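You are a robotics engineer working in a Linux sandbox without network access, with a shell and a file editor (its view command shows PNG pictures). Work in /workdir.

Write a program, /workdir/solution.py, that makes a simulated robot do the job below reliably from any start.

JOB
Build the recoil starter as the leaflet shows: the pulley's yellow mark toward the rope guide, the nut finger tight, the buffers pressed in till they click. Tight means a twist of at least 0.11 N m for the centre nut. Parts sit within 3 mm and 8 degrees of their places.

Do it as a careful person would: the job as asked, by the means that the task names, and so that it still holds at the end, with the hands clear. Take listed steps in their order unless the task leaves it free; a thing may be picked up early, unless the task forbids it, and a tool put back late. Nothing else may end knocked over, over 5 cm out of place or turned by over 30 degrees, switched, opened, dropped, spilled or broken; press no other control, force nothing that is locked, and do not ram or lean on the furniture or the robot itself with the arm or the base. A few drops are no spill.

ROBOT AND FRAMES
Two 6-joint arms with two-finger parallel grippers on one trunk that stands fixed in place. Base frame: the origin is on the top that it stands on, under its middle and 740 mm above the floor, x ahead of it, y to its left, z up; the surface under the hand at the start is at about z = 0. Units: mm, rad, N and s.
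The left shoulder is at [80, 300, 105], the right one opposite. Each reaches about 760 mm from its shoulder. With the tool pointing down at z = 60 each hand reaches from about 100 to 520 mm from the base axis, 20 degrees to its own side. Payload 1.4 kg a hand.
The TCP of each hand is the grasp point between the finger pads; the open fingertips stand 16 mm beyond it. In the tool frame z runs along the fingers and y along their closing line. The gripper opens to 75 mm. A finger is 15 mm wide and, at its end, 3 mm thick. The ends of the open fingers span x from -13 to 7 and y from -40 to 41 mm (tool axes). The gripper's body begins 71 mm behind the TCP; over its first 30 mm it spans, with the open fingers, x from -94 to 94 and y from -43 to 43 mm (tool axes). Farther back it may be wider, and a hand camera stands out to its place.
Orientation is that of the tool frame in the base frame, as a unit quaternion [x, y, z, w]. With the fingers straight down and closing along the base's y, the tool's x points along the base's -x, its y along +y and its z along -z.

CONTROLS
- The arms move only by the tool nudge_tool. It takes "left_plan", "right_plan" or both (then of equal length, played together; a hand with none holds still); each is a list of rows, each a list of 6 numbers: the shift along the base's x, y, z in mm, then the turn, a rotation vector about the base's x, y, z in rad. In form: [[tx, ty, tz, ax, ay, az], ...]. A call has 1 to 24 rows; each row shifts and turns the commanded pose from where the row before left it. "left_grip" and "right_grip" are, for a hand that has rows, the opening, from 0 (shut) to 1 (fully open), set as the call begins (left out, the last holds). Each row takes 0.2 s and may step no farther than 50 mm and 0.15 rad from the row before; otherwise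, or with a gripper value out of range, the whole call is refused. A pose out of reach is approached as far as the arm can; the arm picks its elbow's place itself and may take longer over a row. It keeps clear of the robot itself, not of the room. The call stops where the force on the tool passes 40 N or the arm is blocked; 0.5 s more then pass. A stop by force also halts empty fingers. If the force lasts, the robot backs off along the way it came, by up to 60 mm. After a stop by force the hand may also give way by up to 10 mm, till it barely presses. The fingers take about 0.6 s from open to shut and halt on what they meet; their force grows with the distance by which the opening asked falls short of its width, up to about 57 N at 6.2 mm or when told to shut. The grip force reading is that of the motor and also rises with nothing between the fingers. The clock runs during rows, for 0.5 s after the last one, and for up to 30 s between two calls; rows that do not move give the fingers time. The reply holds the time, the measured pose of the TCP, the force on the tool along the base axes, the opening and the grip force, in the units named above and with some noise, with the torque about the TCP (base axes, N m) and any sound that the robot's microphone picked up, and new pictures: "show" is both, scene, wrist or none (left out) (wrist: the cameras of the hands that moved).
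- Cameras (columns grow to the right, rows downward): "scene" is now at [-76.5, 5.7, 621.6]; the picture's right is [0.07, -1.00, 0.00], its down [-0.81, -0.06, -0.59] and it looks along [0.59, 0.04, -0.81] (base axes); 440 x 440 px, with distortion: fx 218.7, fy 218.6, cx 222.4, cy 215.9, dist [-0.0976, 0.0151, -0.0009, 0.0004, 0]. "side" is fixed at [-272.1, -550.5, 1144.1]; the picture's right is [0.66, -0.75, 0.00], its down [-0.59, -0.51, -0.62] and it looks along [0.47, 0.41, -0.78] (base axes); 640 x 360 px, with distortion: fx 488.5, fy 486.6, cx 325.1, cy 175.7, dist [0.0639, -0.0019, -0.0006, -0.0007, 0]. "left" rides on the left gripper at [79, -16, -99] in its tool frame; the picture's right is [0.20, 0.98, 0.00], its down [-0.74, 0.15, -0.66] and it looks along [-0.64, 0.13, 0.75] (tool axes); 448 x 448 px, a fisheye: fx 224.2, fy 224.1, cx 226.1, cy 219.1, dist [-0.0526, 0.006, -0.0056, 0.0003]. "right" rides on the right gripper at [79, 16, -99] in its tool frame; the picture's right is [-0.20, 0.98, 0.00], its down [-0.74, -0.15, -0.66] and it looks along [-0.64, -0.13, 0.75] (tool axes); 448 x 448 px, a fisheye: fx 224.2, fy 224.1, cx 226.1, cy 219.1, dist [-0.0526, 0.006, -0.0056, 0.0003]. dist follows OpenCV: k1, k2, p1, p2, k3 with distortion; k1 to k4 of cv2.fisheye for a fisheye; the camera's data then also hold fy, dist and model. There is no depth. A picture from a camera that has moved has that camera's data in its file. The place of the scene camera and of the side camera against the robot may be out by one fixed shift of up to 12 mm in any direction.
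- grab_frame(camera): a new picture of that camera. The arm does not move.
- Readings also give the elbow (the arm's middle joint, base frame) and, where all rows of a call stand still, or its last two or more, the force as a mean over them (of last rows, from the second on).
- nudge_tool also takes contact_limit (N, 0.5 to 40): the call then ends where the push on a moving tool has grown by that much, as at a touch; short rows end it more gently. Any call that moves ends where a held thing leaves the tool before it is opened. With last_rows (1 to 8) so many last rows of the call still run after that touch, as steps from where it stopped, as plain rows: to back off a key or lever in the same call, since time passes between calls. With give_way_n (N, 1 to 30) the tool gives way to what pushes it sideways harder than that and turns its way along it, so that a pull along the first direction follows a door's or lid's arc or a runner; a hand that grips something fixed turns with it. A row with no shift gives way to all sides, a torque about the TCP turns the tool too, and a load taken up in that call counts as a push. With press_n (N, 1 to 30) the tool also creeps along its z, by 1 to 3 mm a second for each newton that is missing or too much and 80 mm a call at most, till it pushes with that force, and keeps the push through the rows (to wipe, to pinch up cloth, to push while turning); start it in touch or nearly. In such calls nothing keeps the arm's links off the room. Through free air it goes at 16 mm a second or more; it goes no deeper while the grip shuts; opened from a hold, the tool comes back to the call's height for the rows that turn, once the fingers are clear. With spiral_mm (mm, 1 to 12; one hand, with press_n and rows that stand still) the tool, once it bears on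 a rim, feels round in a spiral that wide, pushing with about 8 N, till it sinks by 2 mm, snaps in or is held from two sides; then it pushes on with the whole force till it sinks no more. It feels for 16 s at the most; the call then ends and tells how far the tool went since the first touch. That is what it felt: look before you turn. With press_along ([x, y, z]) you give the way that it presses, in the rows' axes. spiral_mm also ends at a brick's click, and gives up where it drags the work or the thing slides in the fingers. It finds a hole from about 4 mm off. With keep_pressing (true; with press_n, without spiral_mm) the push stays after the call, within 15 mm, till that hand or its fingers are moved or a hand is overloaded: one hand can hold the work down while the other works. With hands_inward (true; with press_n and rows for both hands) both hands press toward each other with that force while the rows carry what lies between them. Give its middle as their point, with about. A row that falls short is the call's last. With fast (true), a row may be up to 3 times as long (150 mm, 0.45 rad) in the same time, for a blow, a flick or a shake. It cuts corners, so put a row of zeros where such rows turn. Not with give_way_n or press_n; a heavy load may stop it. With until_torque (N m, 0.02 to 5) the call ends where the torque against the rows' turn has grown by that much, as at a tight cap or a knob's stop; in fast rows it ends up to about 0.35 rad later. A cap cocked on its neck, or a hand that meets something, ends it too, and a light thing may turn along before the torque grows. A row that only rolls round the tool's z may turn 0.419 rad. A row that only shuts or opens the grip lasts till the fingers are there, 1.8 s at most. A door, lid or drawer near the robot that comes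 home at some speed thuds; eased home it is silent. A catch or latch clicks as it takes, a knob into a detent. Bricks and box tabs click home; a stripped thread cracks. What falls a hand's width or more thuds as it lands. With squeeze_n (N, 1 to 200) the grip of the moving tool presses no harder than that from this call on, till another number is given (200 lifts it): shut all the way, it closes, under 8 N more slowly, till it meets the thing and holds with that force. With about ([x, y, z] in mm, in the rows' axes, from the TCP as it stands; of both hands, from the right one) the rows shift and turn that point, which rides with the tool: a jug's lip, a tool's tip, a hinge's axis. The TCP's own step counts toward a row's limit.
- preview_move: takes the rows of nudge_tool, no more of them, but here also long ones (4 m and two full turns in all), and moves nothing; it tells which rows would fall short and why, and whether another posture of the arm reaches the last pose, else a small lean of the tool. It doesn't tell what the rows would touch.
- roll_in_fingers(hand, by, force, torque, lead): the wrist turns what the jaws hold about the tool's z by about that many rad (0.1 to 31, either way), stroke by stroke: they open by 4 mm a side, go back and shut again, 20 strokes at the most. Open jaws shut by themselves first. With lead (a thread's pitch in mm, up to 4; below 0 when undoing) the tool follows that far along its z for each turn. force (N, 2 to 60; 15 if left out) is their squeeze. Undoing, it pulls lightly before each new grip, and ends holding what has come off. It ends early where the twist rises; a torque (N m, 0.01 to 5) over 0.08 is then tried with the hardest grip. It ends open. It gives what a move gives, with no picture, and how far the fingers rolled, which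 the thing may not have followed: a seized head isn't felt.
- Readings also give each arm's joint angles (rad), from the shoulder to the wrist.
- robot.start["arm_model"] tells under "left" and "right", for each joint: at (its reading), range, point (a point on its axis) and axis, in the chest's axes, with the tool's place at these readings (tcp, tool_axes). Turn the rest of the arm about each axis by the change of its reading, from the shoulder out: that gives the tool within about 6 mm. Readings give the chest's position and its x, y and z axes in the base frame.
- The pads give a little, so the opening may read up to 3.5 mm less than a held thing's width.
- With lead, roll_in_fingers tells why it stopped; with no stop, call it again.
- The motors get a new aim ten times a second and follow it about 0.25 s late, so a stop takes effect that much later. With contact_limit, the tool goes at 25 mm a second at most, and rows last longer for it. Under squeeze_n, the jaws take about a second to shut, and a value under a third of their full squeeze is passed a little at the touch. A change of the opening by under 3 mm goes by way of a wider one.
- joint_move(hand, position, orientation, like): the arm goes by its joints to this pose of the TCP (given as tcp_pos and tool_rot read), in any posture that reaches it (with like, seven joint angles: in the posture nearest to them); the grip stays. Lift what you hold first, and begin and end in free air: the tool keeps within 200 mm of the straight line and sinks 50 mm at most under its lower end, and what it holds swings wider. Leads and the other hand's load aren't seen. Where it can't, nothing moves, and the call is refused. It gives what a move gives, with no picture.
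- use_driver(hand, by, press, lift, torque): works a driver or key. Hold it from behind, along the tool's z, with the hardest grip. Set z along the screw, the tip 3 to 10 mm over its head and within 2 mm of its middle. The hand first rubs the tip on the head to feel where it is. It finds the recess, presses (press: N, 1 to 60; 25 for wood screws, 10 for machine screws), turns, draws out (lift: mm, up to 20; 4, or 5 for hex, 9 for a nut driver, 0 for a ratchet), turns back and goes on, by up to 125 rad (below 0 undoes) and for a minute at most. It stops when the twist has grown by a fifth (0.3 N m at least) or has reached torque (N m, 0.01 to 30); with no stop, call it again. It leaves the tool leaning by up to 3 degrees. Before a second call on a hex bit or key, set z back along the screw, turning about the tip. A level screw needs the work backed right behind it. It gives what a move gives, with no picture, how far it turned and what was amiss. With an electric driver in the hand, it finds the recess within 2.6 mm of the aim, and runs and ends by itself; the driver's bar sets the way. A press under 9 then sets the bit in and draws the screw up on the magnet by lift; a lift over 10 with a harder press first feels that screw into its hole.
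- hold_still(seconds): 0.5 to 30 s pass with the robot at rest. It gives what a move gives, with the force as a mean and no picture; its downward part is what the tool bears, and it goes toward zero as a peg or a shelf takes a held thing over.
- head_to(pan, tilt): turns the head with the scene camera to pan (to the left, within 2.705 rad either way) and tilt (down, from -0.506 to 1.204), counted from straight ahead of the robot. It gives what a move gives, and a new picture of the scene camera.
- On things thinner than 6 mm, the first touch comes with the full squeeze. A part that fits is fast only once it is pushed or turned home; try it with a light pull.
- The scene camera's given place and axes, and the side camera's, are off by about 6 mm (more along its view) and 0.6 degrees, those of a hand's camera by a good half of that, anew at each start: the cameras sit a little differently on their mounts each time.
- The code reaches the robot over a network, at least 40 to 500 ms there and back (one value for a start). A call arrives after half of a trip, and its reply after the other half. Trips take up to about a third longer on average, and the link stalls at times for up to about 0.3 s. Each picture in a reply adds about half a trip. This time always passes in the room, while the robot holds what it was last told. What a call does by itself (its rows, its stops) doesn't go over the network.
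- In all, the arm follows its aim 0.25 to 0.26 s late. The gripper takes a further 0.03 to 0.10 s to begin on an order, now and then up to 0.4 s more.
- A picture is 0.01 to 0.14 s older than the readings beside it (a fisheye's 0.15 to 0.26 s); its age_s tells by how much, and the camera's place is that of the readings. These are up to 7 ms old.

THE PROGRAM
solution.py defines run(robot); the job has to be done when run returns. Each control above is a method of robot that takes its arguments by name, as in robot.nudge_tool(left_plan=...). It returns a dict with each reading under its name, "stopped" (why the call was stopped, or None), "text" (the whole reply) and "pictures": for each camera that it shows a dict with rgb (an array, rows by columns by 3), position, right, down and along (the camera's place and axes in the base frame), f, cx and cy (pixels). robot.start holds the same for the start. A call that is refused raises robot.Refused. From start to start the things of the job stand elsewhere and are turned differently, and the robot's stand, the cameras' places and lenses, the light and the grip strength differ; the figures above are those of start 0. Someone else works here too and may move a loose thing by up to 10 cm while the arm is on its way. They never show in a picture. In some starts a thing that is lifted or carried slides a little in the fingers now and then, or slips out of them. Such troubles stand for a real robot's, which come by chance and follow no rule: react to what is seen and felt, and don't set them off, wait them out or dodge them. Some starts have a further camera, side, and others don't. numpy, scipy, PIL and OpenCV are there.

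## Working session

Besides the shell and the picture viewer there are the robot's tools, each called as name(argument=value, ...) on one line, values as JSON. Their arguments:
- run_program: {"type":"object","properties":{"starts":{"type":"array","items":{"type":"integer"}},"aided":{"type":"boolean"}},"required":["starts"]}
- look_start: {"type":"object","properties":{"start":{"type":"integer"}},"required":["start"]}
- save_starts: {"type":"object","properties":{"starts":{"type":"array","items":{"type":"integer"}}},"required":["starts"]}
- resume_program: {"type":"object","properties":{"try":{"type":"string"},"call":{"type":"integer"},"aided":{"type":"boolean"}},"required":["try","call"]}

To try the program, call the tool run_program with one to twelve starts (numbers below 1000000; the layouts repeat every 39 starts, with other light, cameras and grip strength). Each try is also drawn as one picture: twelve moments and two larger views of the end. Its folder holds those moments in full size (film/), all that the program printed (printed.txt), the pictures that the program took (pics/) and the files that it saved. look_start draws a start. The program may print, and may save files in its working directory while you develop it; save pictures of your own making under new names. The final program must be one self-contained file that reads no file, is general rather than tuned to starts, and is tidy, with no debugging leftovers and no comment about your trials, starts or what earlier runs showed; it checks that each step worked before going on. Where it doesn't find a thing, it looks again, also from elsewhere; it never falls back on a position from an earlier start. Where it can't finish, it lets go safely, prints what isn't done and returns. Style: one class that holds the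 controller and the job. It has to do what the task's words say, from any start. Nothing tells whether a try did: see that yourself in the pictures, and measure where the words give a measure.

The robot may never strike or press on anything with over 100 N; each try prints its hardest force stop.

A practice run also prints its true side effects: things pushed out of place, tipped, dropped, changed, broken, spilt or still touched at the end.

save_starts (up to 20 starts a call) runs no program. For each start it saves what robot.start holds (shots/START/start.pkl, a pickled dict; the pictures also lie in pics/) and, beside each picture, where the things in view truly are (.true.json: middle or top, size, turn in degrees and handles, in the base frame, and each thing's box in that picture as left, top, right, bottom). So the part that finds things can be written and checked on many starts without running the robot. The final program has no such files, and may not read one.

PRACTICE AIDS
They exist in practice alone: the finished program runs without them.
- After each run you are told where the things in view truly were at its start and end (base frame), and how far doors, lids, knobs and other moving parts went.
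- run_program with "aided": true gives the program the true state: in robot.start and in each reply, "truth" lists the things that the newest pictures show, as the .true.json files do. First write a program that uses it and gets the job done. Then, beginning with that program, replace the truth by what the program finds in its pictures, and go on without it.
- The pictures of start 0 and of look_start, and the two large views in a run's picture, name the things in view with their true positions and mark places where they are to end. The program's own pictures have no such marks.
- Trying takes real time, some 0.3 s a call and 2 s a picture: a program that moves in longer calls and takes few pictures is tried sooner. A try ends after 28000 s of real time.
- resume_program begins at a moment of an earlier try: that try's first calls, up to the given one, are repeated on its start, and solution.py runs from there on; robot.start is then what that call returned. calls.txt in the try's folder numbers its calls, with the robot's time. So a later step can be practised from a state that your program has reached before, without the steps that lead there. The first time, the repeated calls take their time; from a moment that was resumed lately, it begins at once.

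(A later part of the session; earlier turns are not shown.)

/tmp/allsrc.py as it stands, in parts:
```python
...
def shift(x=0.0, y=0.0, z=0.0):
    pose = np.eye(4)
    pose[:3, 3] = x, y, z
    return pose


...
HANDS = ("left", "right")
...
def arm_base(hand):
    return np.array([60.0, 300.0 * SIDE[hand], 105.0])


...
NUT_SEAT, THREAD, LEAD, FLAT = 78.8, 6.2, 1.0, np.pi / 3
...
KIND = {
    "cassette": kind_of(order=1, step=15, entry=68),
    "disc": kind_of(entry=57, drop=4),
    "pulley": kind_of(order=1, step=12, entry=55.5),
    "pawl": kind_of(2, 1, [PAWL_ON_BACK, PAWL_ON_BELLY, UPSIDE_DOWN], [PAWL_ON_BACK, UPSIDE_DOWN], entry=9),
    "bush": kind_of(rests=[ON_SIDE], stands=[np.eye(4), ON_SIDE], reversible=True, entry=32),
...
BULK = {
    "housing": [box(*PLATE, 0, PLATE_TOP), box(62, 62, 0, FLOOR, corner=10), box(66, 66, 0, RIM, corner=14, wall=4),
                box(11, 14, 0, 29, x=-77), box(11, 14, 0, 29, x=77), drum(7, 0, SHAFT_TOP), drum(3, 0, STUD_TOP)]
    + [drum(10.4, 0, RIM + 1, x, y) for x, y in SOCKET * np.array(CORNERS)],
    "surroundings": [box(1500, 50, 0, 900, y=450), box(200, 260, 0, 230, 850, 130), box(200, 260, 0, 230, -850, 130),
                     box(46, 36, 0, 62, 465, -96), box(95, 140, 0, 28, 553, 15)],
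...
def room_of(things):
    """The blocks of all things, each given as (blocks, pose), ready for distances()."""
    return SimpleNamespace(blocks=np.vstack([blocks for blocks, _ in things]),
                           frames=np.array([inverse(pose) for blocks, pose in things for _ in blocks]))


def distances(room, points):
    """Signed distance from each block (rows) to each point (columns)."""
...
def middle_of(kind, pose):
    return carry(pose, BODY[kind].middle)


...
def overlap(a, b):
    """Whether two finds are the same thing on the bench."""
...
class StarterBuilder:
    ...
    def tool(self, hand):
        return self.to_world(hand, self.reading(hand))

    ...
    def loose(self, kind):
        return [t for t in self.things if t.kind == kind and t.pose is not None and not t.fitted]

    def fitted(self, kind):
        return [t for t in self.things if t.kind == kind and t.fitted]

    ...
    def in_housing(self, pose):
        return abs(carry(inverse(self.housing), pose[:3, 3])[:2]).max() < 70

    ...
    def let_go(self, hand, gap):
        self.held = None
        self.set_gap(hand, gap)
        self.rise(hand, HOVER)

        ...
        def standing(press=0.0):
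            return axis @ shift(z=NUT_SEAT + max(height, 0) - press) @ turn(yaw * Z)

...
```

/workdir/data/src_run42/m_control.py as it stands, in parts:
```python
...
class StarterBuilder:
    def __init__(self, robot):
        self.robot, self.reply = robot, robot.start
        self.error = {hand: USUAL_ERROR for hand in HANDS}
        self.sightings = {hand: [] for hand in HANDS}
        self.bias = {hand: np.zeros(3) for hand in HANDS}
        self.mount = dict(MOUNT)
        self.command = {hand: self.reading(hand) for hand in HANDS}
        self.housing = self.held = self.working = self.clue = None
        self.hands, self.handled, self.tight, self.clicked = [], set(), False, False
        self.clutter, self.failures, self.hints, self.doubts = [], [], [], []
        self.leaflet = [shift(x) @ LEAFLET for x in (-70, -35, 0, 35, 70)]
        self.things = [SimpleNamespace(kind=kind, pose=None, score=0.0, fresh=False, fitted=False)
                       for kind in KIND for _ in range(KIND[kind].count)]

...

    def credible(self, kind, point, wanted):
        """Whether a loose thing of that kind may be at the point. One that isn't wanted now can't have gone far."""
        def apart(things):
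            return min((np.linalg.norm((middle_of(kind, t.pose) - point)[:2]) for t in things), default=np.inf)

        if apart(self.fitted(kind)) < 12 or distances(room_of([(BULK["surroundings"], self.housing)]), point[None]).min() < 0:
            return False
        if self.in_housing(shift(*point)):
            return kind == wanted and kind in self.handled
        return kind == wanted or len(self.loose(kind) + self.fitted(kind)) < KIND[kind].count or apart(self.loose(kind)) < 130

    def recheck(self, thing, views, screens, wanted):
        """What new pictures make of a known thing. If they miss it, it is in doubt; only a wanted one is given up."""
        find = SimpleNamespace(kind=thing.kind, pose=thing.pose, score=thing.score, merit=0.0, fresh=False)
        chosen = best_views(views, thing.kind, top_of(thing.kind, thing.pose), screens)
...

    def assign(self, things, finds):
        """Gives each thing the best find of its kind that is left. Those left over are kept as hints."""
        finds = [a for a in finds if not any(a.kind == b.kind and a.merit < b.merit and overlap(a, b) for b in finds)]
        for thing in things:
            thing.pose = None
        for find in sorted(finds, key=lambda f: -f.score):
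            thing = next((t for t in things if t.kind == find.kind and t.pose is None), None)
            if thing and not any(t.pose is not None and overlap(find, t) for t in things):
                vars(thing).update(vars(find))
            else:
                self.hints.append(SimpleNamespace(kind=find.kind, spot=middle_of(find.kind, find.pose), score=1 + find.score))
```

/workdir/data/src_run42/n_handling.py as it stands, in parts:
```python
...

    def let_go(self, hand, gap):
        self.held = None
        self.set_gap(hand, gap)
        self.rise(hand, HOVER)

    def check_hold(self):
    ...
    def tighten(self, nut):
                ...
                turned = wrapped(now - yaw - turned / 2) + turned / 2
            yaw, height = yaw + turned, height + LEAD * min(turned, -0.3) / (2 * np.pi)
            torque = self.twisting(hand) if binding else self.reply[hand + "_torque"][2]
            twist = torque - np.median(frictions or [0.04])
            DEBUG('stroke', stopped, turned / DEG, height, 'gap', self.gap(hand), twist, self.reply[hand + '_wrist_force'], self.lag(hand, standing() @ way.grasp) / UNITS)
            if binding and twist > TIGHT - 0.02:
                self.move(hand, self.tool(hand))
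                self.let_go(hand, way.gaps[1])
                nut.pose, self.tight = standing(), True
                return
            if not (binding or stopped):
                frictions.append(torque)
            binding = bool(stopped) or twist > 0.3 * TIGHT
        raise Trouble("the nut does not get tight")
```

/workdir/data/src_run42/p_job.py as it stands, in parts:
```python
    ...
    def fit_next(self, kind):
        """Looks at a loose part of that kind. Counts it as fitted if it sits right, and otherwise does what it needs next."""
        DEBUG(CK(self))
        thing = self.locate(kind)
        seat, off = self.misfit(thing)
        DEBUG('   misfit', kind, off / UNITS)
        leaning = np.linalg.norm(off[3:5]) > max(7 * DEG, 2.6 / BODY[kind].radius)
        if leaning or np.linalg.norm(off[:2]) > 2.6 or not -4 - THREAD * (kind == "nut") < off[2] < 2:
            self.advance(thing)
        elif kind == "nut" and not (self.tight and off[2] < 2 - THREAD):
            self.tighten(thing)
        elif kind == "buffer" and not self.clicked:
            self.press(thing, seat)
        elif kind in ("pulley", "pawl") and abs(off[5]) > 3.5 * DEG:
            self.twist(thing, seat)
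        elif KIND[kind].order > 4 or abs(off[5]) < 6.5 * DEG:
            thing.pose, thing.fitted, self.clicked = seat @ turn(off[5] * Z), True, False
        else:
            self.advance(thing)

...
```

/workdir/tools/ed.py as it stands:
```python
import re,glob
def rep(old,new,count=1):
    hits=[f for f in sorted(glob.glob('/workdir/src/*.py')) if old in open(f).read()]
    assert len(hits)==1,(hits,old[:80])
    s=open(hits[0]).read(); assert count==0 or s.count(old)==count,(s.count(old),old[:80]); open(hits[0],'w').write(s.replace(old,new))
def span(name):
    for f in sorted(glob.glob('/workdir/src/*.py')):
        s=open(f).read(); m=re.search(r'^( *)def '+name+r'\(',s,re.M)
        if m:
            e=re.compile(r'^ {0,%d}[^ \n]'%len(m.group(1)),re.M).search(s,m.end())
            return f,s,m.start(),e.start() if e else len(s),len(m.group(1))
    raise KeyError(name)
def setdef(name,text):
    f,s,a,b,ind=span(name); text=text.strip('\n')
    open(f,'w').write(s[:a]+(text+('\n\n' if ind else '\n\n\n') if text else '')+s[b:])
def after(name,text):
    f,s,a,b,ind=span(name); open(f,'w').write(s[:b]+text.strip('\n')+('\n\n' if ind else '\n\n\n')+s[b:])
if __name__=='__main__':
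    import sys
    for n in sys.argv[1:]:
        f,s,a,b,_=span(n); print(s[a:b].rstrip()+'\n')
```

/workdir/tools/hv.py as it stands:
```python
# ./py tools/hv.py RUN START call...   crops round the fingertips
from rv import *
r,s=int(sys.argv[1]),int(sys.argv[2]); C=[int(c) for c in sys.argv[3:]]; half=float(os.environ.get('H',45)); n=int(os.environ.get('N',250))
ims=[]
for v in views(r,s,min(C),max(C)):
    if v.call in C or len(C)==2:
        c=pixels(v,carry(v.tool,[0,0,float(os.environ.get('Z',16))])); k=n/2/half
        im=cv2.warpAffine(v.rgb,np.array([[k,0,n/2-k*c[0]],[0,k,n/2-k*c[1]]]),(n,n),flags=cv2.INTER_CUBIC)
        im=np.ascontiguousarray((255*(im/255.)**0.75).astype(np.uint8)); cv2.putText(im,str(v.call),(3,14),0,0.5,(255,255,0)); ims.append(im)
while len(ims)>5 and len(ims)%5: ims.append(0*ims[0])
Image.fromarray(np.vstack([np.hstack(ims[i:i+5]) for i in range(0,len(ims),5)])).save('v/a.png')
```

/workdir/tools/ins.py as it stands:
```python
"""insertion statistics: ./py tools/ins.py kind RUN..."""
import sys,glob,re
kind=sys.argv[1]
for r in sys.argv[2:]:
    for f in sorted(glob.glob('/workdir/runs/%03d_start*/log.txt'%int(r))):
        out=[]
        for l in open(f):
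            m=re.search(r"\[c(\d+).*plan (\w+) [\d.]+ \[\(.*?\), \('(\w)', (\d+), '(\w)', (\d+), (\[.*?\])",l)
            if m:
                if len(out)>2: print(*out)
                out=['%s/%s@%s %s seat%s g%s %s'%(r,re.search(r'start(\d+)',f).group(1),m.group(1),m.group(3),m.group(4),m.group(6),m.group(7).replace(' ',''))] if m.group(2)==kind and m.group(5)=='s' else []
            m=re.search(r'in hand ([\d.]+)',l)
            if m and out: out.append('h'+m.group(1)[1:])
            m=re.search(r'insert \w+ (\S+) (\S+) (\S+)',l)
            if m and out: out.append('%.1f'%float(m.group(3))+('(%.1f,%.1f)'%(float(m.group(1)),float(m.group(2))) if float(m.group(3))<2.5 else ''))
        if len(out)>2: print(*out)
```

```bash
cd /workdir && for k in guide buffer bush retainer nut pawl; do echo == $k $(./py tools/ins.py $k 41 42 | wc -l); ./py tools/ins.py $k 41 42 | awk 'NF>11' | cut -c1-220; done; grep -l spiral runs/*/raw.txt runs/*/calls.txt 2>/dev/null | head
```

```text
== guide 19
41/14@907 l seat1 g4 [20,-13,-31] h.47 17.1 16.6 h.45 7.6 h.44 4.1 4.5 h.48 5.5 2.9 h.48 5.5 3.2 h.47 4.9 4.9 h.49 5.1 -1.0(-1.3,-2.2)
41/5@964 l seat1 g3 [11,-6,-28] h.32 16.6 16.7 h.34 17.0 16.9 h.37 -1.1(0.7,1.1)
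42/10@882 l seat1 g3 [9,-8,-43] h.44 16.4 16.4 h.47 16.2 16.1 h.48 16.5 16.5 h.46 16.8 16.6 h.46 16.5 16.1 h.45 16.3 16.5 h.47 16.7
42/52@827 l seat1 g2 [0,0,-27] h.49 15.3 15.2 h.47 15.2 15.2 h.52 15.2 15.2 h.52 15.4 15.2 h.41 15.5 -2.8(-1.3,-2.2)
42/60@851 r seat1 g2 [0,0,34] h.42 17.5 17.5 h.54 15.9 15.8 h.51 1.4(0.7,1.1)
== buffer 77
42/10@1335 r seat1 g1 [0,12,-90] h.64 7.9 9.6 h.73 10.0 9.8 h.62 10.1 10.2 h.59 9.6 9.8 h.62 10.3 10.1 h.71 10.2 9.1 h.74 10.1
42/10@1557 r seat1 g8 [5,54,-96] h.39 13.5 14.2 h.35 14.5 13.7 h.37 14.5 14.4 h.38 13.8 14.1 h.31 14.7 13.7 h.38 14.2 14.9 h.41 12.4
42/10@1733 r seat1 g8 [-15,53,-72] h.42 10.2 10.2 h.41 9.8 9.3 h.43 6.2 8.3 h.48 -1.1(0.7,-1.1)
42/63@1072 r seat3 g0 [2,-24,96] h.49 7.6 9.2 h.45 7.9 7.4 h.41 7.8 0.8(-1.3,0.0)
42/73@1082 l seat2 g6 [4,-35,96] h.32 11.5 11.3 h.40 11.4 10.8 h.53 10.6 10.0 h.42 9.7 10.3 h.42 10.8 2.1(-1.3,-2.2)
== bush 21
42/40@667 r seat1 g2 [0,0,-93] h.46 3.6 h.48 4.1 4.0 h.37 3.8 4.1 h.53 3.6 3.5 h.52 4.0 4.0 h.40 7.0 4.0 h.46 3.7 3.5
== retainer 20
42/70@732 l seat1 g2 [0,0,102] h.44 24.9 24.7 h.45 25.4 2.8 h.54 -0.3(0.0,0.0)
== nut 19
== pawl 43
41/12@803 l seat1 g21 [50,-42,-29] h.55 6.1 6.5 h.43 7.3 7.4 h.43 7.1 7.3 h.40 7.3 -0.6(2.6,0.0)
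41/26@512 l seat1 g19 [49,-22,-18] h.46 7.7 7.7 h.55 7.1 7.0 h.45 7.1 -0.5(-1.3,0.0)
41/8@462 l seat1 g19 [43,-34,-31] h.51 7.5 7.5 h.56 7.7 7.8 h.59 7.4 7.3 h.57 7.4 7.3 h.61 7.5 -0.2(-1.3,-2.2)
```

```bash
cd /workdir && H=50 N=300 ./py tools/hv.py 42 10 896 910 924 940 956 1029 1380 1394 1410 1425 2>&1 | tail -1; grep 'in hand' runs/042_start10/log.txt | sed -n '18,50p' | cut -c1-100
```

```text
[c988 p113 t1561] in hand 0.47 109 [-0.44  0.04 -0.18 -0.23  0.43  0.31] gap 14.50
[c1029 p117 t1615] in hand 0.47 112 [-0.54  0.07 -0.16 -0.64  0.49  0.51] gap 14.10
[c1077 p123 t1678] in hand 0.15 322 [-1.33  0.2   0.02  0.1  -0.62  0.32] gap 3.80
[c1117 p127 t1739] in hand 0.52 356 [-4.84  0.33 -1.07  0.18  0.03 -5.45] gap 4.10
[c1168 p133 t1811] in hand 0.41 68 [ 0.11 -0.09  0.13 -0.42 -0.51  0.02] gap 17.90
[c1215 p139 t1873] in hand 0.35 67 [ 0.09 -0.2   0.19 -0.51 -0.3  -0.03] gap 17.30
[c1262 p145 t1935] in hand 0.47 68 [-0.77 -0.02 -0.25 -0.1   0.64 -0.02] gap 17.40
[c1350 p156 t2124] in hand 0.64 61 [ 0.97 -0.04  2.43 -0.07  5.86 -0.04] gap 17.40
[c1371 p157 t2146] in hand 0.73 61 [-0.21  0.01  0.03 -0.14  0.33 -0.05] gap 17.40
[c1392 p158 t2168] in hand 0.62 60 [ 0.06 -0.02  0.08 -0.09  0.13 -0.01] gap 17.40
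[c1412 p159 t2189] in hand 0.59 60 [-0.08  0.    0.05  0.05  0.04  0.03] gap 17.40
[c1432 p160 t2209] in hand 0.62 61 [-0.03  0.    0.09  0.09 -0.05  0.02] gap 17.40
[c1449 p161 t2227] in hand 0.71 60 [-0.01 -0.04  0.08 -0.08  0.05 -0.03] gap 17.40
[c1469 p162 t2249] in hand 0.74 61 [-0.12  0.05  0.08  0.08  0.27 -0.01] gap 17.40
[c1572 p172 t2440] in hand 0.39 58 [ 0.33  0.14  0.2   0.24 -0.59  0.74] gap 17.50
[c1590 p173 t2459] in hand 0.35 58 [ 0.02  0.02  0.07  0.01  0.01 -0.01] gap 17.50
[c1607 p174 t2476] in hand 0.37 58 [0.01 0.02 0.07 0.01 0.03 0.01] gap 17.50
[c1627 p175 t2497] in hand 0.38 58 [-0.04  0.    0.03 -0.02  0.08 -0.09] gap 17.50
[c1644 p176 t2514] in hand 0.31 58 [ 0.   -0.02  0.04 -0.05  0.07 -0.18] gap 17.50
[c1658 p177 t2529] in hand 0.38 58 [-0.01  0.05  0.06  0.06  0.01  0.14] gap 17.50
[c1674 p178 t2546] in hand 0.41 57 [-0.07  0.04  0.03  0.03  0.08  0.09] gap 17.50
[c1750 p185 t2713] in hand 0.42 55 [ 0.08  0.14  0.13  0.27 -0.39  0.88] gap 17.40
[c1771 p186 t2734] in hand 0.41 56 [-0.12  0.04  0.05  0.07  0.02  0.23] gap 17.40
[c1790 p187 t2754] in hand 0.43 58 [ 0.04  0.07  0.13  0.14 -0.3   0.46] gap 17.40
[c1810 p188 t2775] in hand 0.48 59 [-0.04  0.03  0.07  0.06 -0.11  0.2 ] gap 17.40
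```

```bash
cd /workdir && H=60 N=300 ./py tools/hv.py 42 10 896 924 956 1029 1371 1412 1469 1590 1644 1810 2>&1 | tail -1; W=170 ./lg 42 10 1290 | grep 'located\|plan \|gripped\|TROUBLE\|push\|vetoed\|housing\|hover' | head -40
```

```text
[c1305] located buffer 0.38 [ 57.15 -112.65 13.12] tilt 174.90 [([62,-118,11],-158,0),([238,192,56],138,0),([238,88,56],106,0),([342,192,56],-1,0)]
[c1310] plan buffer 11.40 [('l',0,'b',14,[27,-25,-40],31),('l',16,'b',14,[5,36,-99],31),('r',16,'b',8,[7,35,77],31),('r',1,'s',8,[-15,53,-72],31)]
[c1315] hover 0.07 97 [ 0.95 -0.61 0.05 -0. -0. 0.01]
[c1315] TROUBLE the buffer is no longer in its place
[c1332] located buffer 0.45 [ 55.47 -112.7 8.4 ] tilt 0.13 [([62,-118,11],-158,0),([238,192,56],138,0),([238,88,56],106,0),([342,192,56],-1,0)]
[c1335] plan buffer 3.40 [('r',0,'b',1,[-7,10,-55],31),('r',1,'s',1,[0,12,-90],31)]
[c1339] hover 0.50 76 [-3.37 -2.47 -0.06 0.02 -0.03 0.01]
[c1344] gripped 17.40 32.30 [ 0.34 -0.74 -0.02 0.14 0.33 0.14]
[c1479] TROUBLE the buffer does not go into its place
[c1500] located buffer 0.34 [ 61.23 -110.7 13.67] tilt 171.12 [([67,-116,11],-157,0),([238,192,56],138,0),([238,88,56],106,0),([342,192,56],-1,0)]
[c1503] plan buffer 11.60 [('r',0,'b',12,[-19,-31,56],31),('r',11,'b',12,[-21,30,109],31),('r',11,'b',9,[-23,-28,48],31),('r',1,'s',9,[44,35,31],31)]
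[c1507] hover 0.31 109 [-5.19 1.16 0. 0. 0.01 -0.01]
[c1511] gripped 17.30 33.30 [ 0.2 1. 0.78 -0.17 -0.02 -0.1 ]
[c1530] located buffer 0.34 [ 76.45 -116.58 8.23] tilt 98.14 [([85,-120,10],90,90),([238,192,56],138,0),([238,88,56],106,0),([342,192,56],-1,0)]
[c1533] plan buffer 7.90 [('r',0,'b',8,[-19,31,124],31),('r',1,'s',8,[5,54,-96],31)]
[c1538] hover 0.16 83 [ 3.71 0.1 -0.16 -0. 0.04 0.01]
[c1541] TROUBLE something is in the hand's way
[c1554] located buffer 0.35 [ 76.54 -116.07 8.74] tilt 89.89 [([85,-120,10],90,90),([238,192,56],138,0),([238,88,56],106,0),([342,192,56],-1,0)]
[c1557] plan buffer 10.10 [('r',0,'b',8,[-28,28,114],27),('r',1,'s',8,[5,54,-96],31)]
[c1562] hover 0.23 80 [ 1.84 -0.48 -0.11 0. 0.04 -0.1 ]
[c1566] gripped 17.50 30.00 [ 0.37 -0.95 -1.59 -0.06 0.13 0.17]
[c1682] TROUBLE the buffer does not go into its place
[c1701] located buffer 0.38 [ 74.04 -115.03 5.71] tilt 92.29 [([81,-119,10],89,90),([238,192,56],138,0),([238,88,56],106,0),([342,192,56],-1,0)]
[c1708] plan buffer 12.10 [('l',0,'b',8,[-9,-35,-106],31),('l',56,'b',8,[30,-20,-30],31),('r',56,'b',9,[-25,-27,44],31),('r',1,'s',9,[44,35,31],31)]
[c1713] hover 0.14 80 [-2.63 -2. 0.13 -0. -0.03 -0.69]
[c1713] TROUBLE the buffer is no longer in its place
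[c1730] located buffer 0.45 [ 74.73 -114.98 4.94] tilt 94.60 [([81,-119,10],89,90),([238,192,56],138,0),([238,88,56],106,0),([342,192,56],-1,0)]
[c1733] plan buffer 12.80 [('r',0,'b',8,[-18,32,121],31),('r',1,'s',8,[-15,53,-72],31)]
[c1738] hover 0.23 82 [-4.1 -1.93 0.17 -0. -0.03 -0.08]
[c1744] gripped 17.40 33.40 [ 0.48 0.71 0.12 -0.13 -0.3 -2.81]
[c1839] located buffer 0.85 [331.93 91.55 57.01] tilt 0.34 [([342,88,57],-59,0),([238,192,56],138,0),([238,88,56],106,0),([342,192,56],-1,0)]
[c1842] plan buffer 3.30 [('l',0,'b',2,[0,0,-89],31),('l',1,'s',2,[0,0,-90],31)]
[c1861] located buffer 0.84 [332.84 91.78 55.25] tilt 0.08 [([342,88,56],-59,0),([238,192,56],138,0),([238,88,56],106,0),([342,192,56],-1,0)]
```

View /workdir/v/a.png

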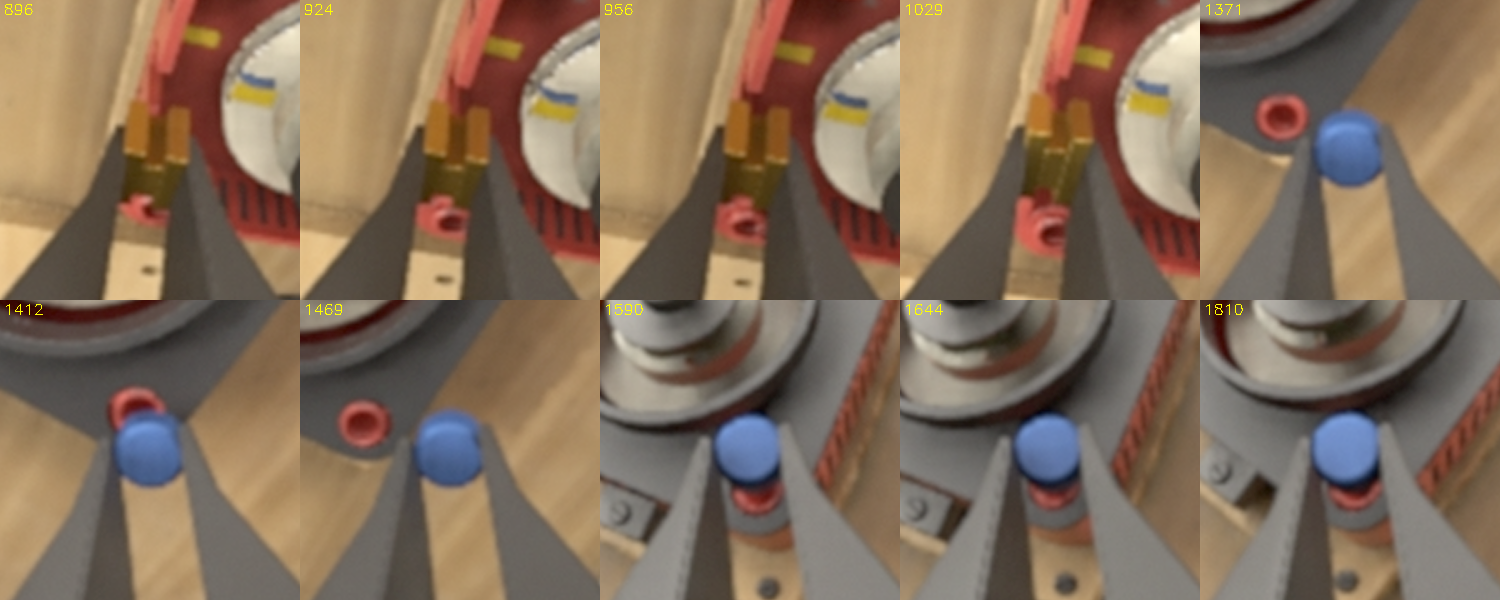

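```bash
cd /workdir && awk -F'[c ]' '$2>=1344 && $2<=1395' runs/042_start10/log.txt | sed 's/ p[0-9]* t[0-9]*//; s/  */ /g' | cut -c1-130 | head -50; ./rw 42 10 right 1350 1372 | cut -c1-200
```

```text
[c1344] gripped 17.40 32.30 [ 0.34 -0.74 -0.02 0.14 0.33 0.14]
[c1350] housing right 0.19 140 [-1.28 1.1 4.17 0.33 0.01 0.39]
[c1350] in hand 0.64 61 [ 0.97 -0.04 2.43 -0.07 5.86 -0.04] gap 17.40
[c1357] lower 6.93 [-1.51 -0.78 8.93 -0.26 0.28 -0.2 ] [1.7, 2.5, 1.7] None
[c1358] lower 2.93 [-1.42 -0.79 8.43 -0.26 0.28 -0.2 ] [0.7, 1.2, 1.2] None
[c1359] lower -0.57 [-1.36 -0.52 7.86 0.11 -0.01 -0.25] [1.1, 2.6, 1.4] None
[c1359] insert buffer 0.00 0.00 7.86
[c1367] lower 4.44 [-0.88 -0.95 9.93 -0.11 0.25 -0.1 ] [1.2, 2.3, 2.5] None
[c1368] lower 0.93 [-1.61 -2.37 9.61 -0.05 0.36 -0.11] [2.4, 3.1, 5.1] None
[c1368] insert buffer 1.30 0.00 9.61
[c1371] housing right 0.10 38 [-2.26 -0.68 -1.44 0.16 -0.12 -0.32]
[c1371] in hand 0.73 61 [-0.21 0.01 0.03 -0.14 0.33 -0.05] gap 17.40
[c1378] lower 5.91 [-3.12 -3.24 10.43 -0.61 0.4 -0.48] [1.4, 2.4, 2.5] None
[c1379] lower 4.43 [-3.12 -3.35 10.03 -0.61 0.4 -0.48] [-0.9, -1.9, -0.3] None
[c1380] lower 1.03 [-4.04 -4.35 9.96 -0.66 0.55 -0.49] [3.8, 3.0, 3.1] None
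[c1380] insert buffer -0.65 1.13 9.96
[c1388] lower 5.45 [-5.08 -4.37 10.44 -0.69 0.98 -0.36] [-0.4, 1.0, 1.2] None
[c1389] lower 1.44 [-7.38 -7.22 9.77 -1.02 1.37 -0.47] [0.8, 1.3, 3.9] None
[c1389] insert buffer -0.65 -1.13 9.77
[c1392] housing right 0.07 122 [-0.66 -1.37 2.5 0.06 0.1 0.16]
[c1392] in hand 0.62 60 [ 0.06 -0.02 0.08 -0.09 0.13 -0.01] gap 17.40
1350 grab_frame {'camera': 'right'} taken
1351 {'plan': ([-8.96,-1.65,-1.23,-0.09,-0.05,-0.02],3)} tcp_pos: [334.2,132.4,112.8] wrist_force: [-3.2,-4.5,-3.1] torque: [0.16,-0.11,0.02] finger_gap: 17.4 grip_force: 32.6 right joints allow a tur
1352 {'plan': ([-0.14,-6.58,-5.9,-0.02,0.01,0.0],3)} tcp_pos: [332.0,126.2,108.8] wrist_force: [-2.4,-3.0,-2.1] torque: [0.18,-0.12,0.02] finger_gap: 17.4 grip_force: 31.9 right joints allow a turn ab
1353 {'plan': ([1.48,-0.09,-1.36,0.0,0.0,0.0],2)} tcp_pos: [333.4,125.4,108.7] wrist_force: [-0.8,-0.6,-1.3] torque: [0.14,-0.1,0.02] finger_gap: 17.4 grip_force: 32.0 right joints allow a turn about 
1354 {'plan': ([0.34,0.35,-1.23,0.0,0.0,0.0],2)} tcp_pos: [333.5,125.4,108.6] wrist_force: [0.0,-0.3,-1.0] torque: [0.1,-0.11,-0.02] finger_gap: 17.4 grip_force: 32.3 right joints allow a turn about t
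1355 {'plan': ([0.27,0.35,-1.13,0.0,0.0,0.0],2)} tcp_pos: [333.7,125.0,107.9] wrist_force: [-1.0,-1.2,-0.8] torque: [0.17,-0.09,-0.01] finger_gap: 17.4 grip_force: 32.0 right joints allow a turn about
1356 {'plan': ([0.17,0.66,0.0,0.0,0.0,0.0],2)} tcp_pos: [335.0,126.5,107.7] wrist_force: [-1.5,-1.7,-1.7] torque: [0.14,-0.09,0.02] finger_gap: 17.4 grip_force: 31.9 right joints allow a turn about th
1357 {'plan': ([-0.88,-0.28,-5.55,0.0,0.0,0.0],3)} tcp_pos: [332.7,125.3,103.1] wrist_force: [1.7,2.5,1.7] torque: [-0.03,-0.01,0.04] finger_gap: 17.4 grip_force: 32.7 right joints allow a turn about 
1358 {'plan': ([0.64,0.44,-3.98,0.0,0.0,0.0],3)} tcp_pos: [332.8,125.3,102.6] wrist_force: [0.7,1.2,1.2] torque: [0.02,-0.02,0.01] finger_gap: 17.4 grip_force: 32.4 right joints allow a turn about the
1359 {'plan': ([0.0,0.09,-3.49,0.0,0.0,0.0],2)} tcp_pos: [332.7,125.4,102.4] wrist_force: [1.1,2.6,1.4] torque: [0.0,0.0,0.06] finger_gap: 17.4 grip_force: 32.6 right joints allow a turn about the too
1360 {'plan': ([-0.03,-0.57,20.33,-0.0,-0.0,-0.0],5)} tcp_pos: [341.6,136.4,119.5] wrist_force: [-1.8,-2.3,-1.2] torque: [0.26,-0.19,-0.04] finger_gap: 17.4 grip_force: 31.8 right joints allow a turn 
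1361 {'plan': ([1.36,0.08,-5.01,-0.0,-0.0,-0.0],2)} tcp_pos: [340.6,134.0,111.5] wrist_force: [-0.5,-0.4,-1.0] torque: [0.21,-0.15,-0.03] finger_gap: 17.4 grip_force: 32.0 right joints allow a turn ab
1362 {'plan': ([-5.19,-8.18,-6.77,-0.03,0.02,0.0],3)} tcp_pos: [334.8,124.8,104.8] wrist_force: [0.7,0.4,-0.3] torque: [0.2,-0.1,-0.02] finger_gap: 17.4 grip_force: 32.6 right joints allow a turn abou
1363 {'plan': ([0.51,0.77,0.0,0.0,0.0,0.0],2)} tcp_pos: [335.1,125.0,105.0] wrist_force: [-1.5,-0.8,-1.8] torque: [0.2,-0.13,-0.01] finger_gap: 17.4 grip_force: 31.9 right joints allow a turn about th
1364 {'plan': ([0.28,0.56,0.0,0.0,0.0,0.0],2)} tcp_pos: [335.1,125.0,105.0] wrist_force: [-1.4,-1.5,-0.8] torque: [0.2,-0.15,0.02] finger_gap: 17.4 grip_force: 32.8 right joints allow a turn about the
1365 {'plan': ([0.28,0.56,0.0,0.0,0.0,0.0],2)} tcp_pos: [335.1,125.0,104.6] wrist_force: [-2.1,-2.0,-0.3] torque: [0.23,-0.14,-0.01] finger_gap: 17.4 grip_force: 32.2 right joints allow a turn about t
1366 {'plan': ([0.3,0.61,0.0,0.0,0.0,0.0],2)} tcp_pos: [335.7,126.0,104.8] wrist_force: [-1.5,-2.5,-0.2] torque: [0.21,-0.14,0.0] finger_gap: 17.4 grip_force: 32.1 right joints allow a turn about the 
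1367 {'plan': ([0.01,0.16,-5.89,0.0,0.0,0.0],3)} tcp_pos: [334.7,124.9,104.1] wrist_force: [1.2,2.3,2.5] torque: [0.07,-0.1,0.0] finger_gap: 17.4 grip_force: 32.0 right joints allow a turn about the t
1368 {'plan': ([0.0,0.1,-3.5,0.0,0.0,0.0],2)} tcp_pos: [334.1,123.4,103.7] wrist_force: [2.4,3.1,5.1] torque: [-0.02,-0.06,0.02] finger_gap: 17.4 grip_force: 32.1 right joints allow a turn about the t
1369 {'plan': ([-0.04,-0.58,20.58,-0.0,-0.0,-0.0],5)} tcp_pos: [344.9,138.8,119.1] wrist_force: [-1.8,-2.6,-2.0] torque: [0.38,-0.29,-0.01] finger_gap: 17.4 grip_force: 32.3 right joints allow a turn 
1370 {'plan': ([0.0,0.0,0.0,0.0,0.0,0.0],2)} tcp_pos: [345.0,138.8,119.2] wrist_force: [-2.0,-2.6,-1.6] mean force: [-2.09,-2.21,-2.0] torque: [0.38,-0.24,0.01] finger_gap: 17.4 grip_force: 32.6 right
1371 grab_frame {'camera': 'right'} taken
1372 {'plan': ([-2.35,1.83,-4.86,-0.0,-0.0,-0.0],2)} tcp_pos: [341.8,135.2,110.2] wrist_force: [-0.3,0.2,-1.7] torque: [0.32,-0.27,0.03] finger_gap: 17.4 grip_force: 32.6 right joints allow a turn abo
```

```bash
cd /workdir && for s in 46 60; do grep '  pulley\|plan pulley\|plan baffle' runs/042_start$s/log.txt | awk -F'[c ]' '$2>=800' | sed 's/ p[0-9]* t[0-9]*//; s/  */ /g; s/\[(\[[^]]*\]//' | awk '/plan/{print $1,$2,$3;next}{printf "%s %s %s sd%s T%s | ", $1,$3,$(NF-5),$(NF-3),$(NF-1)}'; echo; done | cut -c1-1500; for f in runs/04[12]_*/log.txt; do grep stroke $f | tail -1 | sed 's/.*stroke \(None\|.*torque[^-]*\) //' | awk '{printf "%s/%s ", $2,$5}'; done; ./py -c "
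from dev import *
print(arm_base('right'))"
```

```text
[c802] 0.66 2.54] sd0.45 T-87.0, | [c807] 0.62 2.69] sd0.48 T-87.0, | [c833] 0.58 3.11] sd0.44 T-87.0, | [c853] 0.63 2.49] sd0.38 T-87.0, | [c857] 0.46 3.52] sd0.68 T-87.0, | [c861] 0.62 2.39] sd0.48 T-87.0, | [c872] plan baffle
[c885] 0.36 2.17] sd5.24 T-87.0, | [c922] 0.37 2.23] sd9.68 T-87.0, | [c970] 0.41 2.32] sd2.81 T-87.0, | [c994] 0.35 2.28] sd2.74 T-87.0, | [c1020] 0.49 2.56] sd0.79 T-87.0, | [c1034] 0.57 ] sd1.04 T-87.0, | [c1039] 0.40 3.08] sd2.82 T-87.0, | [c1045] plan pulley
[c1049] 0.42 2.47] sd0.64 T-87.0, | [c1064] 0.51 -0.21] sd6.25 T-90.0, | [c1075] 0.37 ] sd13.34 T-90.0, | [c1105] 0.47 0.85] sd0.89 T-90.0, | [c1109] 0.41 1.44] sd1.42 T-90.0, | 
[c832] 0.68 0.55] sd0.50 T-89.0, | [c836] 0.65 0.91] sd0.41 T-89.0, | [c843] 0.68 ] sd0.28 T-89.0, | [c848] 0.53 ] sd0.96 T-89.0, | [c856] 0.54 0.42] sd1.88 T-89.0, | [c868] 0.61 1.15] sd0.46 T-89.0, | [c882] 0.58 ] sd0.50 T-89.0, | [c898] 0.58 ] sd0.52 T-89.0, | [c916] 0.58 2.14] sd0.65 T-89.0, | [c920] 0.59 0.32] sd0.48 T-89.0, | [c931] plan baffle
[c945] 0.45 1.46] sd0.76 T-89.0, | [c977] 0.50 1.82] sd1.37 T-89.0, | [c984] 0.43 1.57] sd8.31 T-89.0, | [c1010] 0.32 3.15] sd1.51 T-89.0, | [c1015] 0.43 2.88] sd2.33 T-89.0, | [c1027] 0.27 2.91] sd24.49 T-89.0, | [c1044] 0.37 4.49] sd1.36 T-89.0, | [c1061] plan pulley
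[c1065] 0.45 0.68] sd0.82 T-89.0, | [c1075] 0.41 ] sd0.88 T-90.0, | [c1080] 0.40 -0.45] sd1.48 T-90.0, | [c1085] 0.42 -0.41] sd2.42 T-90.0, | [c1089] 0.19 -0.41] sd17.08 T-90.0, | [c1093] 0.37 -0.08] sd10.12 T-90.0, | [c1130] 0.41 -0.02] sd1.23 T-90.0, | [c1214] 0.48 2.17] sd1.12 T-90.0, | [c1237] 0.49 1.73] sd0.99 T-90.0, | 
-1.01/0.23 -1.37/0.19 -0.04/0.20 -1.20/0.21 -0.11/0.21 -0.14/0.20 -0.89/0.19 -0.47/0.25 -0.05/0.25 -0.82/0.19 -0.36/0.18 -0.66/0.23 -1.02/0.18 -0.74/0.22 -0.58/0.22 -0.93/0.23 -1.32/0.18 -0.88/0.20 -0.18/0.22 [  60. -300.  105.]
```

```bash
cd /workdir && cat > /tmp/e.py <<'E'
from ed import *
rep('''        self.housing = self.held = self.working = self.clue = None
        self.hands, self.handled, self.tight, self.clicked = [], set(), False, False
        self.clutter, self.failures, self.hints, self.doubts = [], [], [], []
''','''        self.housing = self.held = self.working = self.clue = None
        self.hands, self.handled, self.laid, self.clicked = [], set(), {}, False
        self.clutter, self.failures, self.hints, self.suspects, self.doubts = [], [], [], [], []
''')
rep('''                nut.pose, self.tight = standing(), True
''','''                nut.pose, nut.fitted = standing(), height < 1.5
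''')
rep('''        elif kind == "nut" and not (self.tight and off[2] < 2 - THREAD):
''','''        elif kind == "nut":
''')
setdef('credible','''
    def credible(self, kind, point, wanted):
        """Whether a loose thing of that kind may be at the point. One that isn't wanted now can't have gone far."""
        def apart(things):
            return min((between(middle_of(kind, t.pose), point) for t in things), default=np.inf)

        if (apart(self.fitted(kind)) < 12 or min(between(arm_base(hand), point) for hand in HANDS) < 60
                or distances(room_of([(BULK["surroundings"], self.housing)]), point[None]).min() < 0
                or sum(s.kind == kind and between(s.spot, point) < 12 for s in self.suspects) > 1):
            return False
        if self.in_housing(shift(*point)):
            return kind == wanted and kind in self.handled
        return kind == wanted or len(self.loose(kind) + self.fitted(kind)) < KIND[kind].count or apart(self.loose(kind)) < 130
''')
setdef('assign','''
    def assign(self, things, finds):
        """Gives each thing the best find of its kind that is left, first one that is where it was laid. The rest are hints."""
        def rank(find):
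            return find.score + 0.4 * (find.kind in self.laid and between(middle_of(find.kind, find.pose), self.laid[find.kind]) < 12)

        finds = [a for a in finds if not any(a.kind == b.kind and a.merit < b.merit and overlap(a, b) for b in finds)]
        for thing in things:
            thing.pose = None
        for find in sorted(finds, key=rank, reverse=True):
            thing = next((t for t in things if t.kind == find.kind and t.pose is None), None)
            if thing and not any(t.pose is not None and overlap(find, t) for t in things):
                vars(thing).update(vars(find))
            else:
                self.hints.append(SimpleNamespace(kind=find.kind, spot=middle_of(find.kind, find.pose), score=1 + find.score))
''')
rep('''    def let_go(self, hand, gap):
        self.held = None
''','''    def let_go(self, hand, gap):
        if self.held and self.held.gap:
            self.laid[self.held.part.kind] = middle_of(self.held.part.kind, self.tool(hand) @ self.held.pose)
        self.held = None
''')
E
./py /tmp/e.py; grep -n 'linalg.norm(.*\[:2\])\|\[:2, 3\] - \|between' src/*.py | cut -c1-190; ./py tools/ed.py heading unit
```

```text
src/a_geometry.py:58:def step_between(a, b):
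src/a_geometry.py:197:    reach = np.linalg.norm((carry(pose, -WRIST_TO_TCP) - arm_base(hand))[:2])
src/d_vision.py:180:                left = offset - rows @ np.linalg.solve(h + prior, g + prior @ step_between(pose, anchor))
src/d_vision.py:184:        pose = stepped(pose, np.linalg.solve(information + prior, pull + prior @ step_between(pose, anchor)))
src/d_vision.py:202:    rgb, seen = colours_at(view, grid(view.pose[:2, 3] - 260, view.pose[:2, 3] + 260, 8.0))
src/e_room.py:84:    step = step_between(a, b)
src/f_finding.py:167:    """The fit, in the tool's frame, of a part that may have slid or swung between the fingers."""
src/f_finding.py:180:    apart = np.linalg.norm((middle_of(a.kind, a.pose) - middle_of(b.kind, b.pose))[:2])
src/m_control.py:64:            step = step_between(self.command[hand], pose)
src/m_control.py:88:        return step_between(self.tool(hand) @ focus, tipped(hand, pose, self.error[hand]) @ focus)
src/m_control.py:106:                if np.linalg.norm(lag[:2]) < tolerance and lag[2] > -1:
src/m_control.py:163:        rows = [step_between(a, b).tolist() for a, b in zip(poses, poses[1:])]
src/m_control.py:288:        DEBUG('  pulley', found.score, step_between(self.housing, pulley.pose) / UNITS, 'sd', np.linalg.inv(found.information + spread(.5, .5, .3, .1, .1, 40))[5, 5] ** 
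src/m_control.py:291:        DEBUG('  housing', view.hand, *([found.score, found.count, step_between(self.housing, found.pose) / UNITS] if found else []))
src/m_control.py:311:            return np.concatenate([x] + [weight @ step_between(self.camera(hand, q, error) @ seen, housing)
src/m_control.py:324:        DEBUG('mount', hand, found.score, step_between(np.eye(4), found.pose) / UNITS)
src/m_control.py:401:        DEBUG('leaflet', found.score, step_between(LEAFLET, inverse(self.housing) @ found.pose) / UNITS)
src/m_control.py:436:            return min((between(middle_of(kind, t.pose), point) for t in things), default=np.inf)
src/m_control.py:438:        if (apart(self.fitted(kind)) < 12 or min(between(arm_base(hand), point) for hand in HANDS) < 60
src/m_control.py:440:                or sum(s.kind == kind and between(s.spot, point) < 12 for s in self.suspects) > 1):
src/m_control.py:490:                        place for place in places if np.linalg.norm((place[0] - near)[:2]) > 2.5]
src/m_control.py:499:            return find.score + 0.4 * (find.kind in self.laid and between(middle_of(find.kind, find.pose), self.laid[find.kind]) < 12)
src/n_handling.py:2:        return min(self.hands, key=lambda hand: abs(np.linalg.norm((point - arm_base(hand))[:2]) - 250) - 40 * (hand == self.working))
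src/n_handling.py:22:        return np.linalg.norm(pose[:2, 3] - self.housing[:2, 3]) < 5
src/n_handling.py:45:                if thing.fresh and np.linalg.norm((middle_of(kind, thing.pose) - near)[:2]) < 45:
src/n_handling.py:58:                          if hint.kind != kind or all(np.linalg.norm((hint.spot - spot)[:2]) > 18 for spot in explained)]
src/n_handling.py:83:        """Clear spots on the bench: near the thing, between the arms, and handy for each arm."""
src/n_handling.py:87:        between, spots = np.maximum(left, right), []
src/n_handling.py:89:        for way in (np.linalg.norm(points - thing.pose[:3, 3], axis=1), between, between, abs(left - 280), abs(right - 280)):
src/n_handling.py:222:        DEBUG('hover', seen.score, seen.count, step_between(thing.pose, seen.pose) / UNITS)
src/n_handling.py:232:        DEBUG('gripped', self.gap(hand), self.reply[hand + '_grip_force'], step_between(inverse(way.grasp), in_tool) / UNITS)
src/n_handling.py:251:        angle = step_between(thing.pose, seat)[5]
src/n_handling.py:287:        DEBUG('in hand', seen.score, seen.count, step_between(held.pose, seen.pose) / UNITS, 'gap', self.gap(held.hand))
src/n_handling.py:377:        """The grasp with which the nut can be turned farthest, and the headings of the nut between which that is."""
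src/p_job.py:53:        return seat, step_between(seat, thing.pose)
src/p_job.py:62:        if leaning or np.linalg.norm(off[:2]) > 2.6 or not -4 - THREAD * (kind == "nut") < off[2] < 2:
src/p_job.py:79:            if abs(step_between(seat, pulley.pose)[5]) > 3 * DEG:
src/p_job.py:81:                if abs(step_between(seat, pulley.pose)[5]) > 2.5 * DEG:
def heading(v):
    return np.arctan2(v[1], v[0])

def unit(v):
    return v / (np.linalg.norm(v, axis=-1, keepdims=True) + 1e-12)
```

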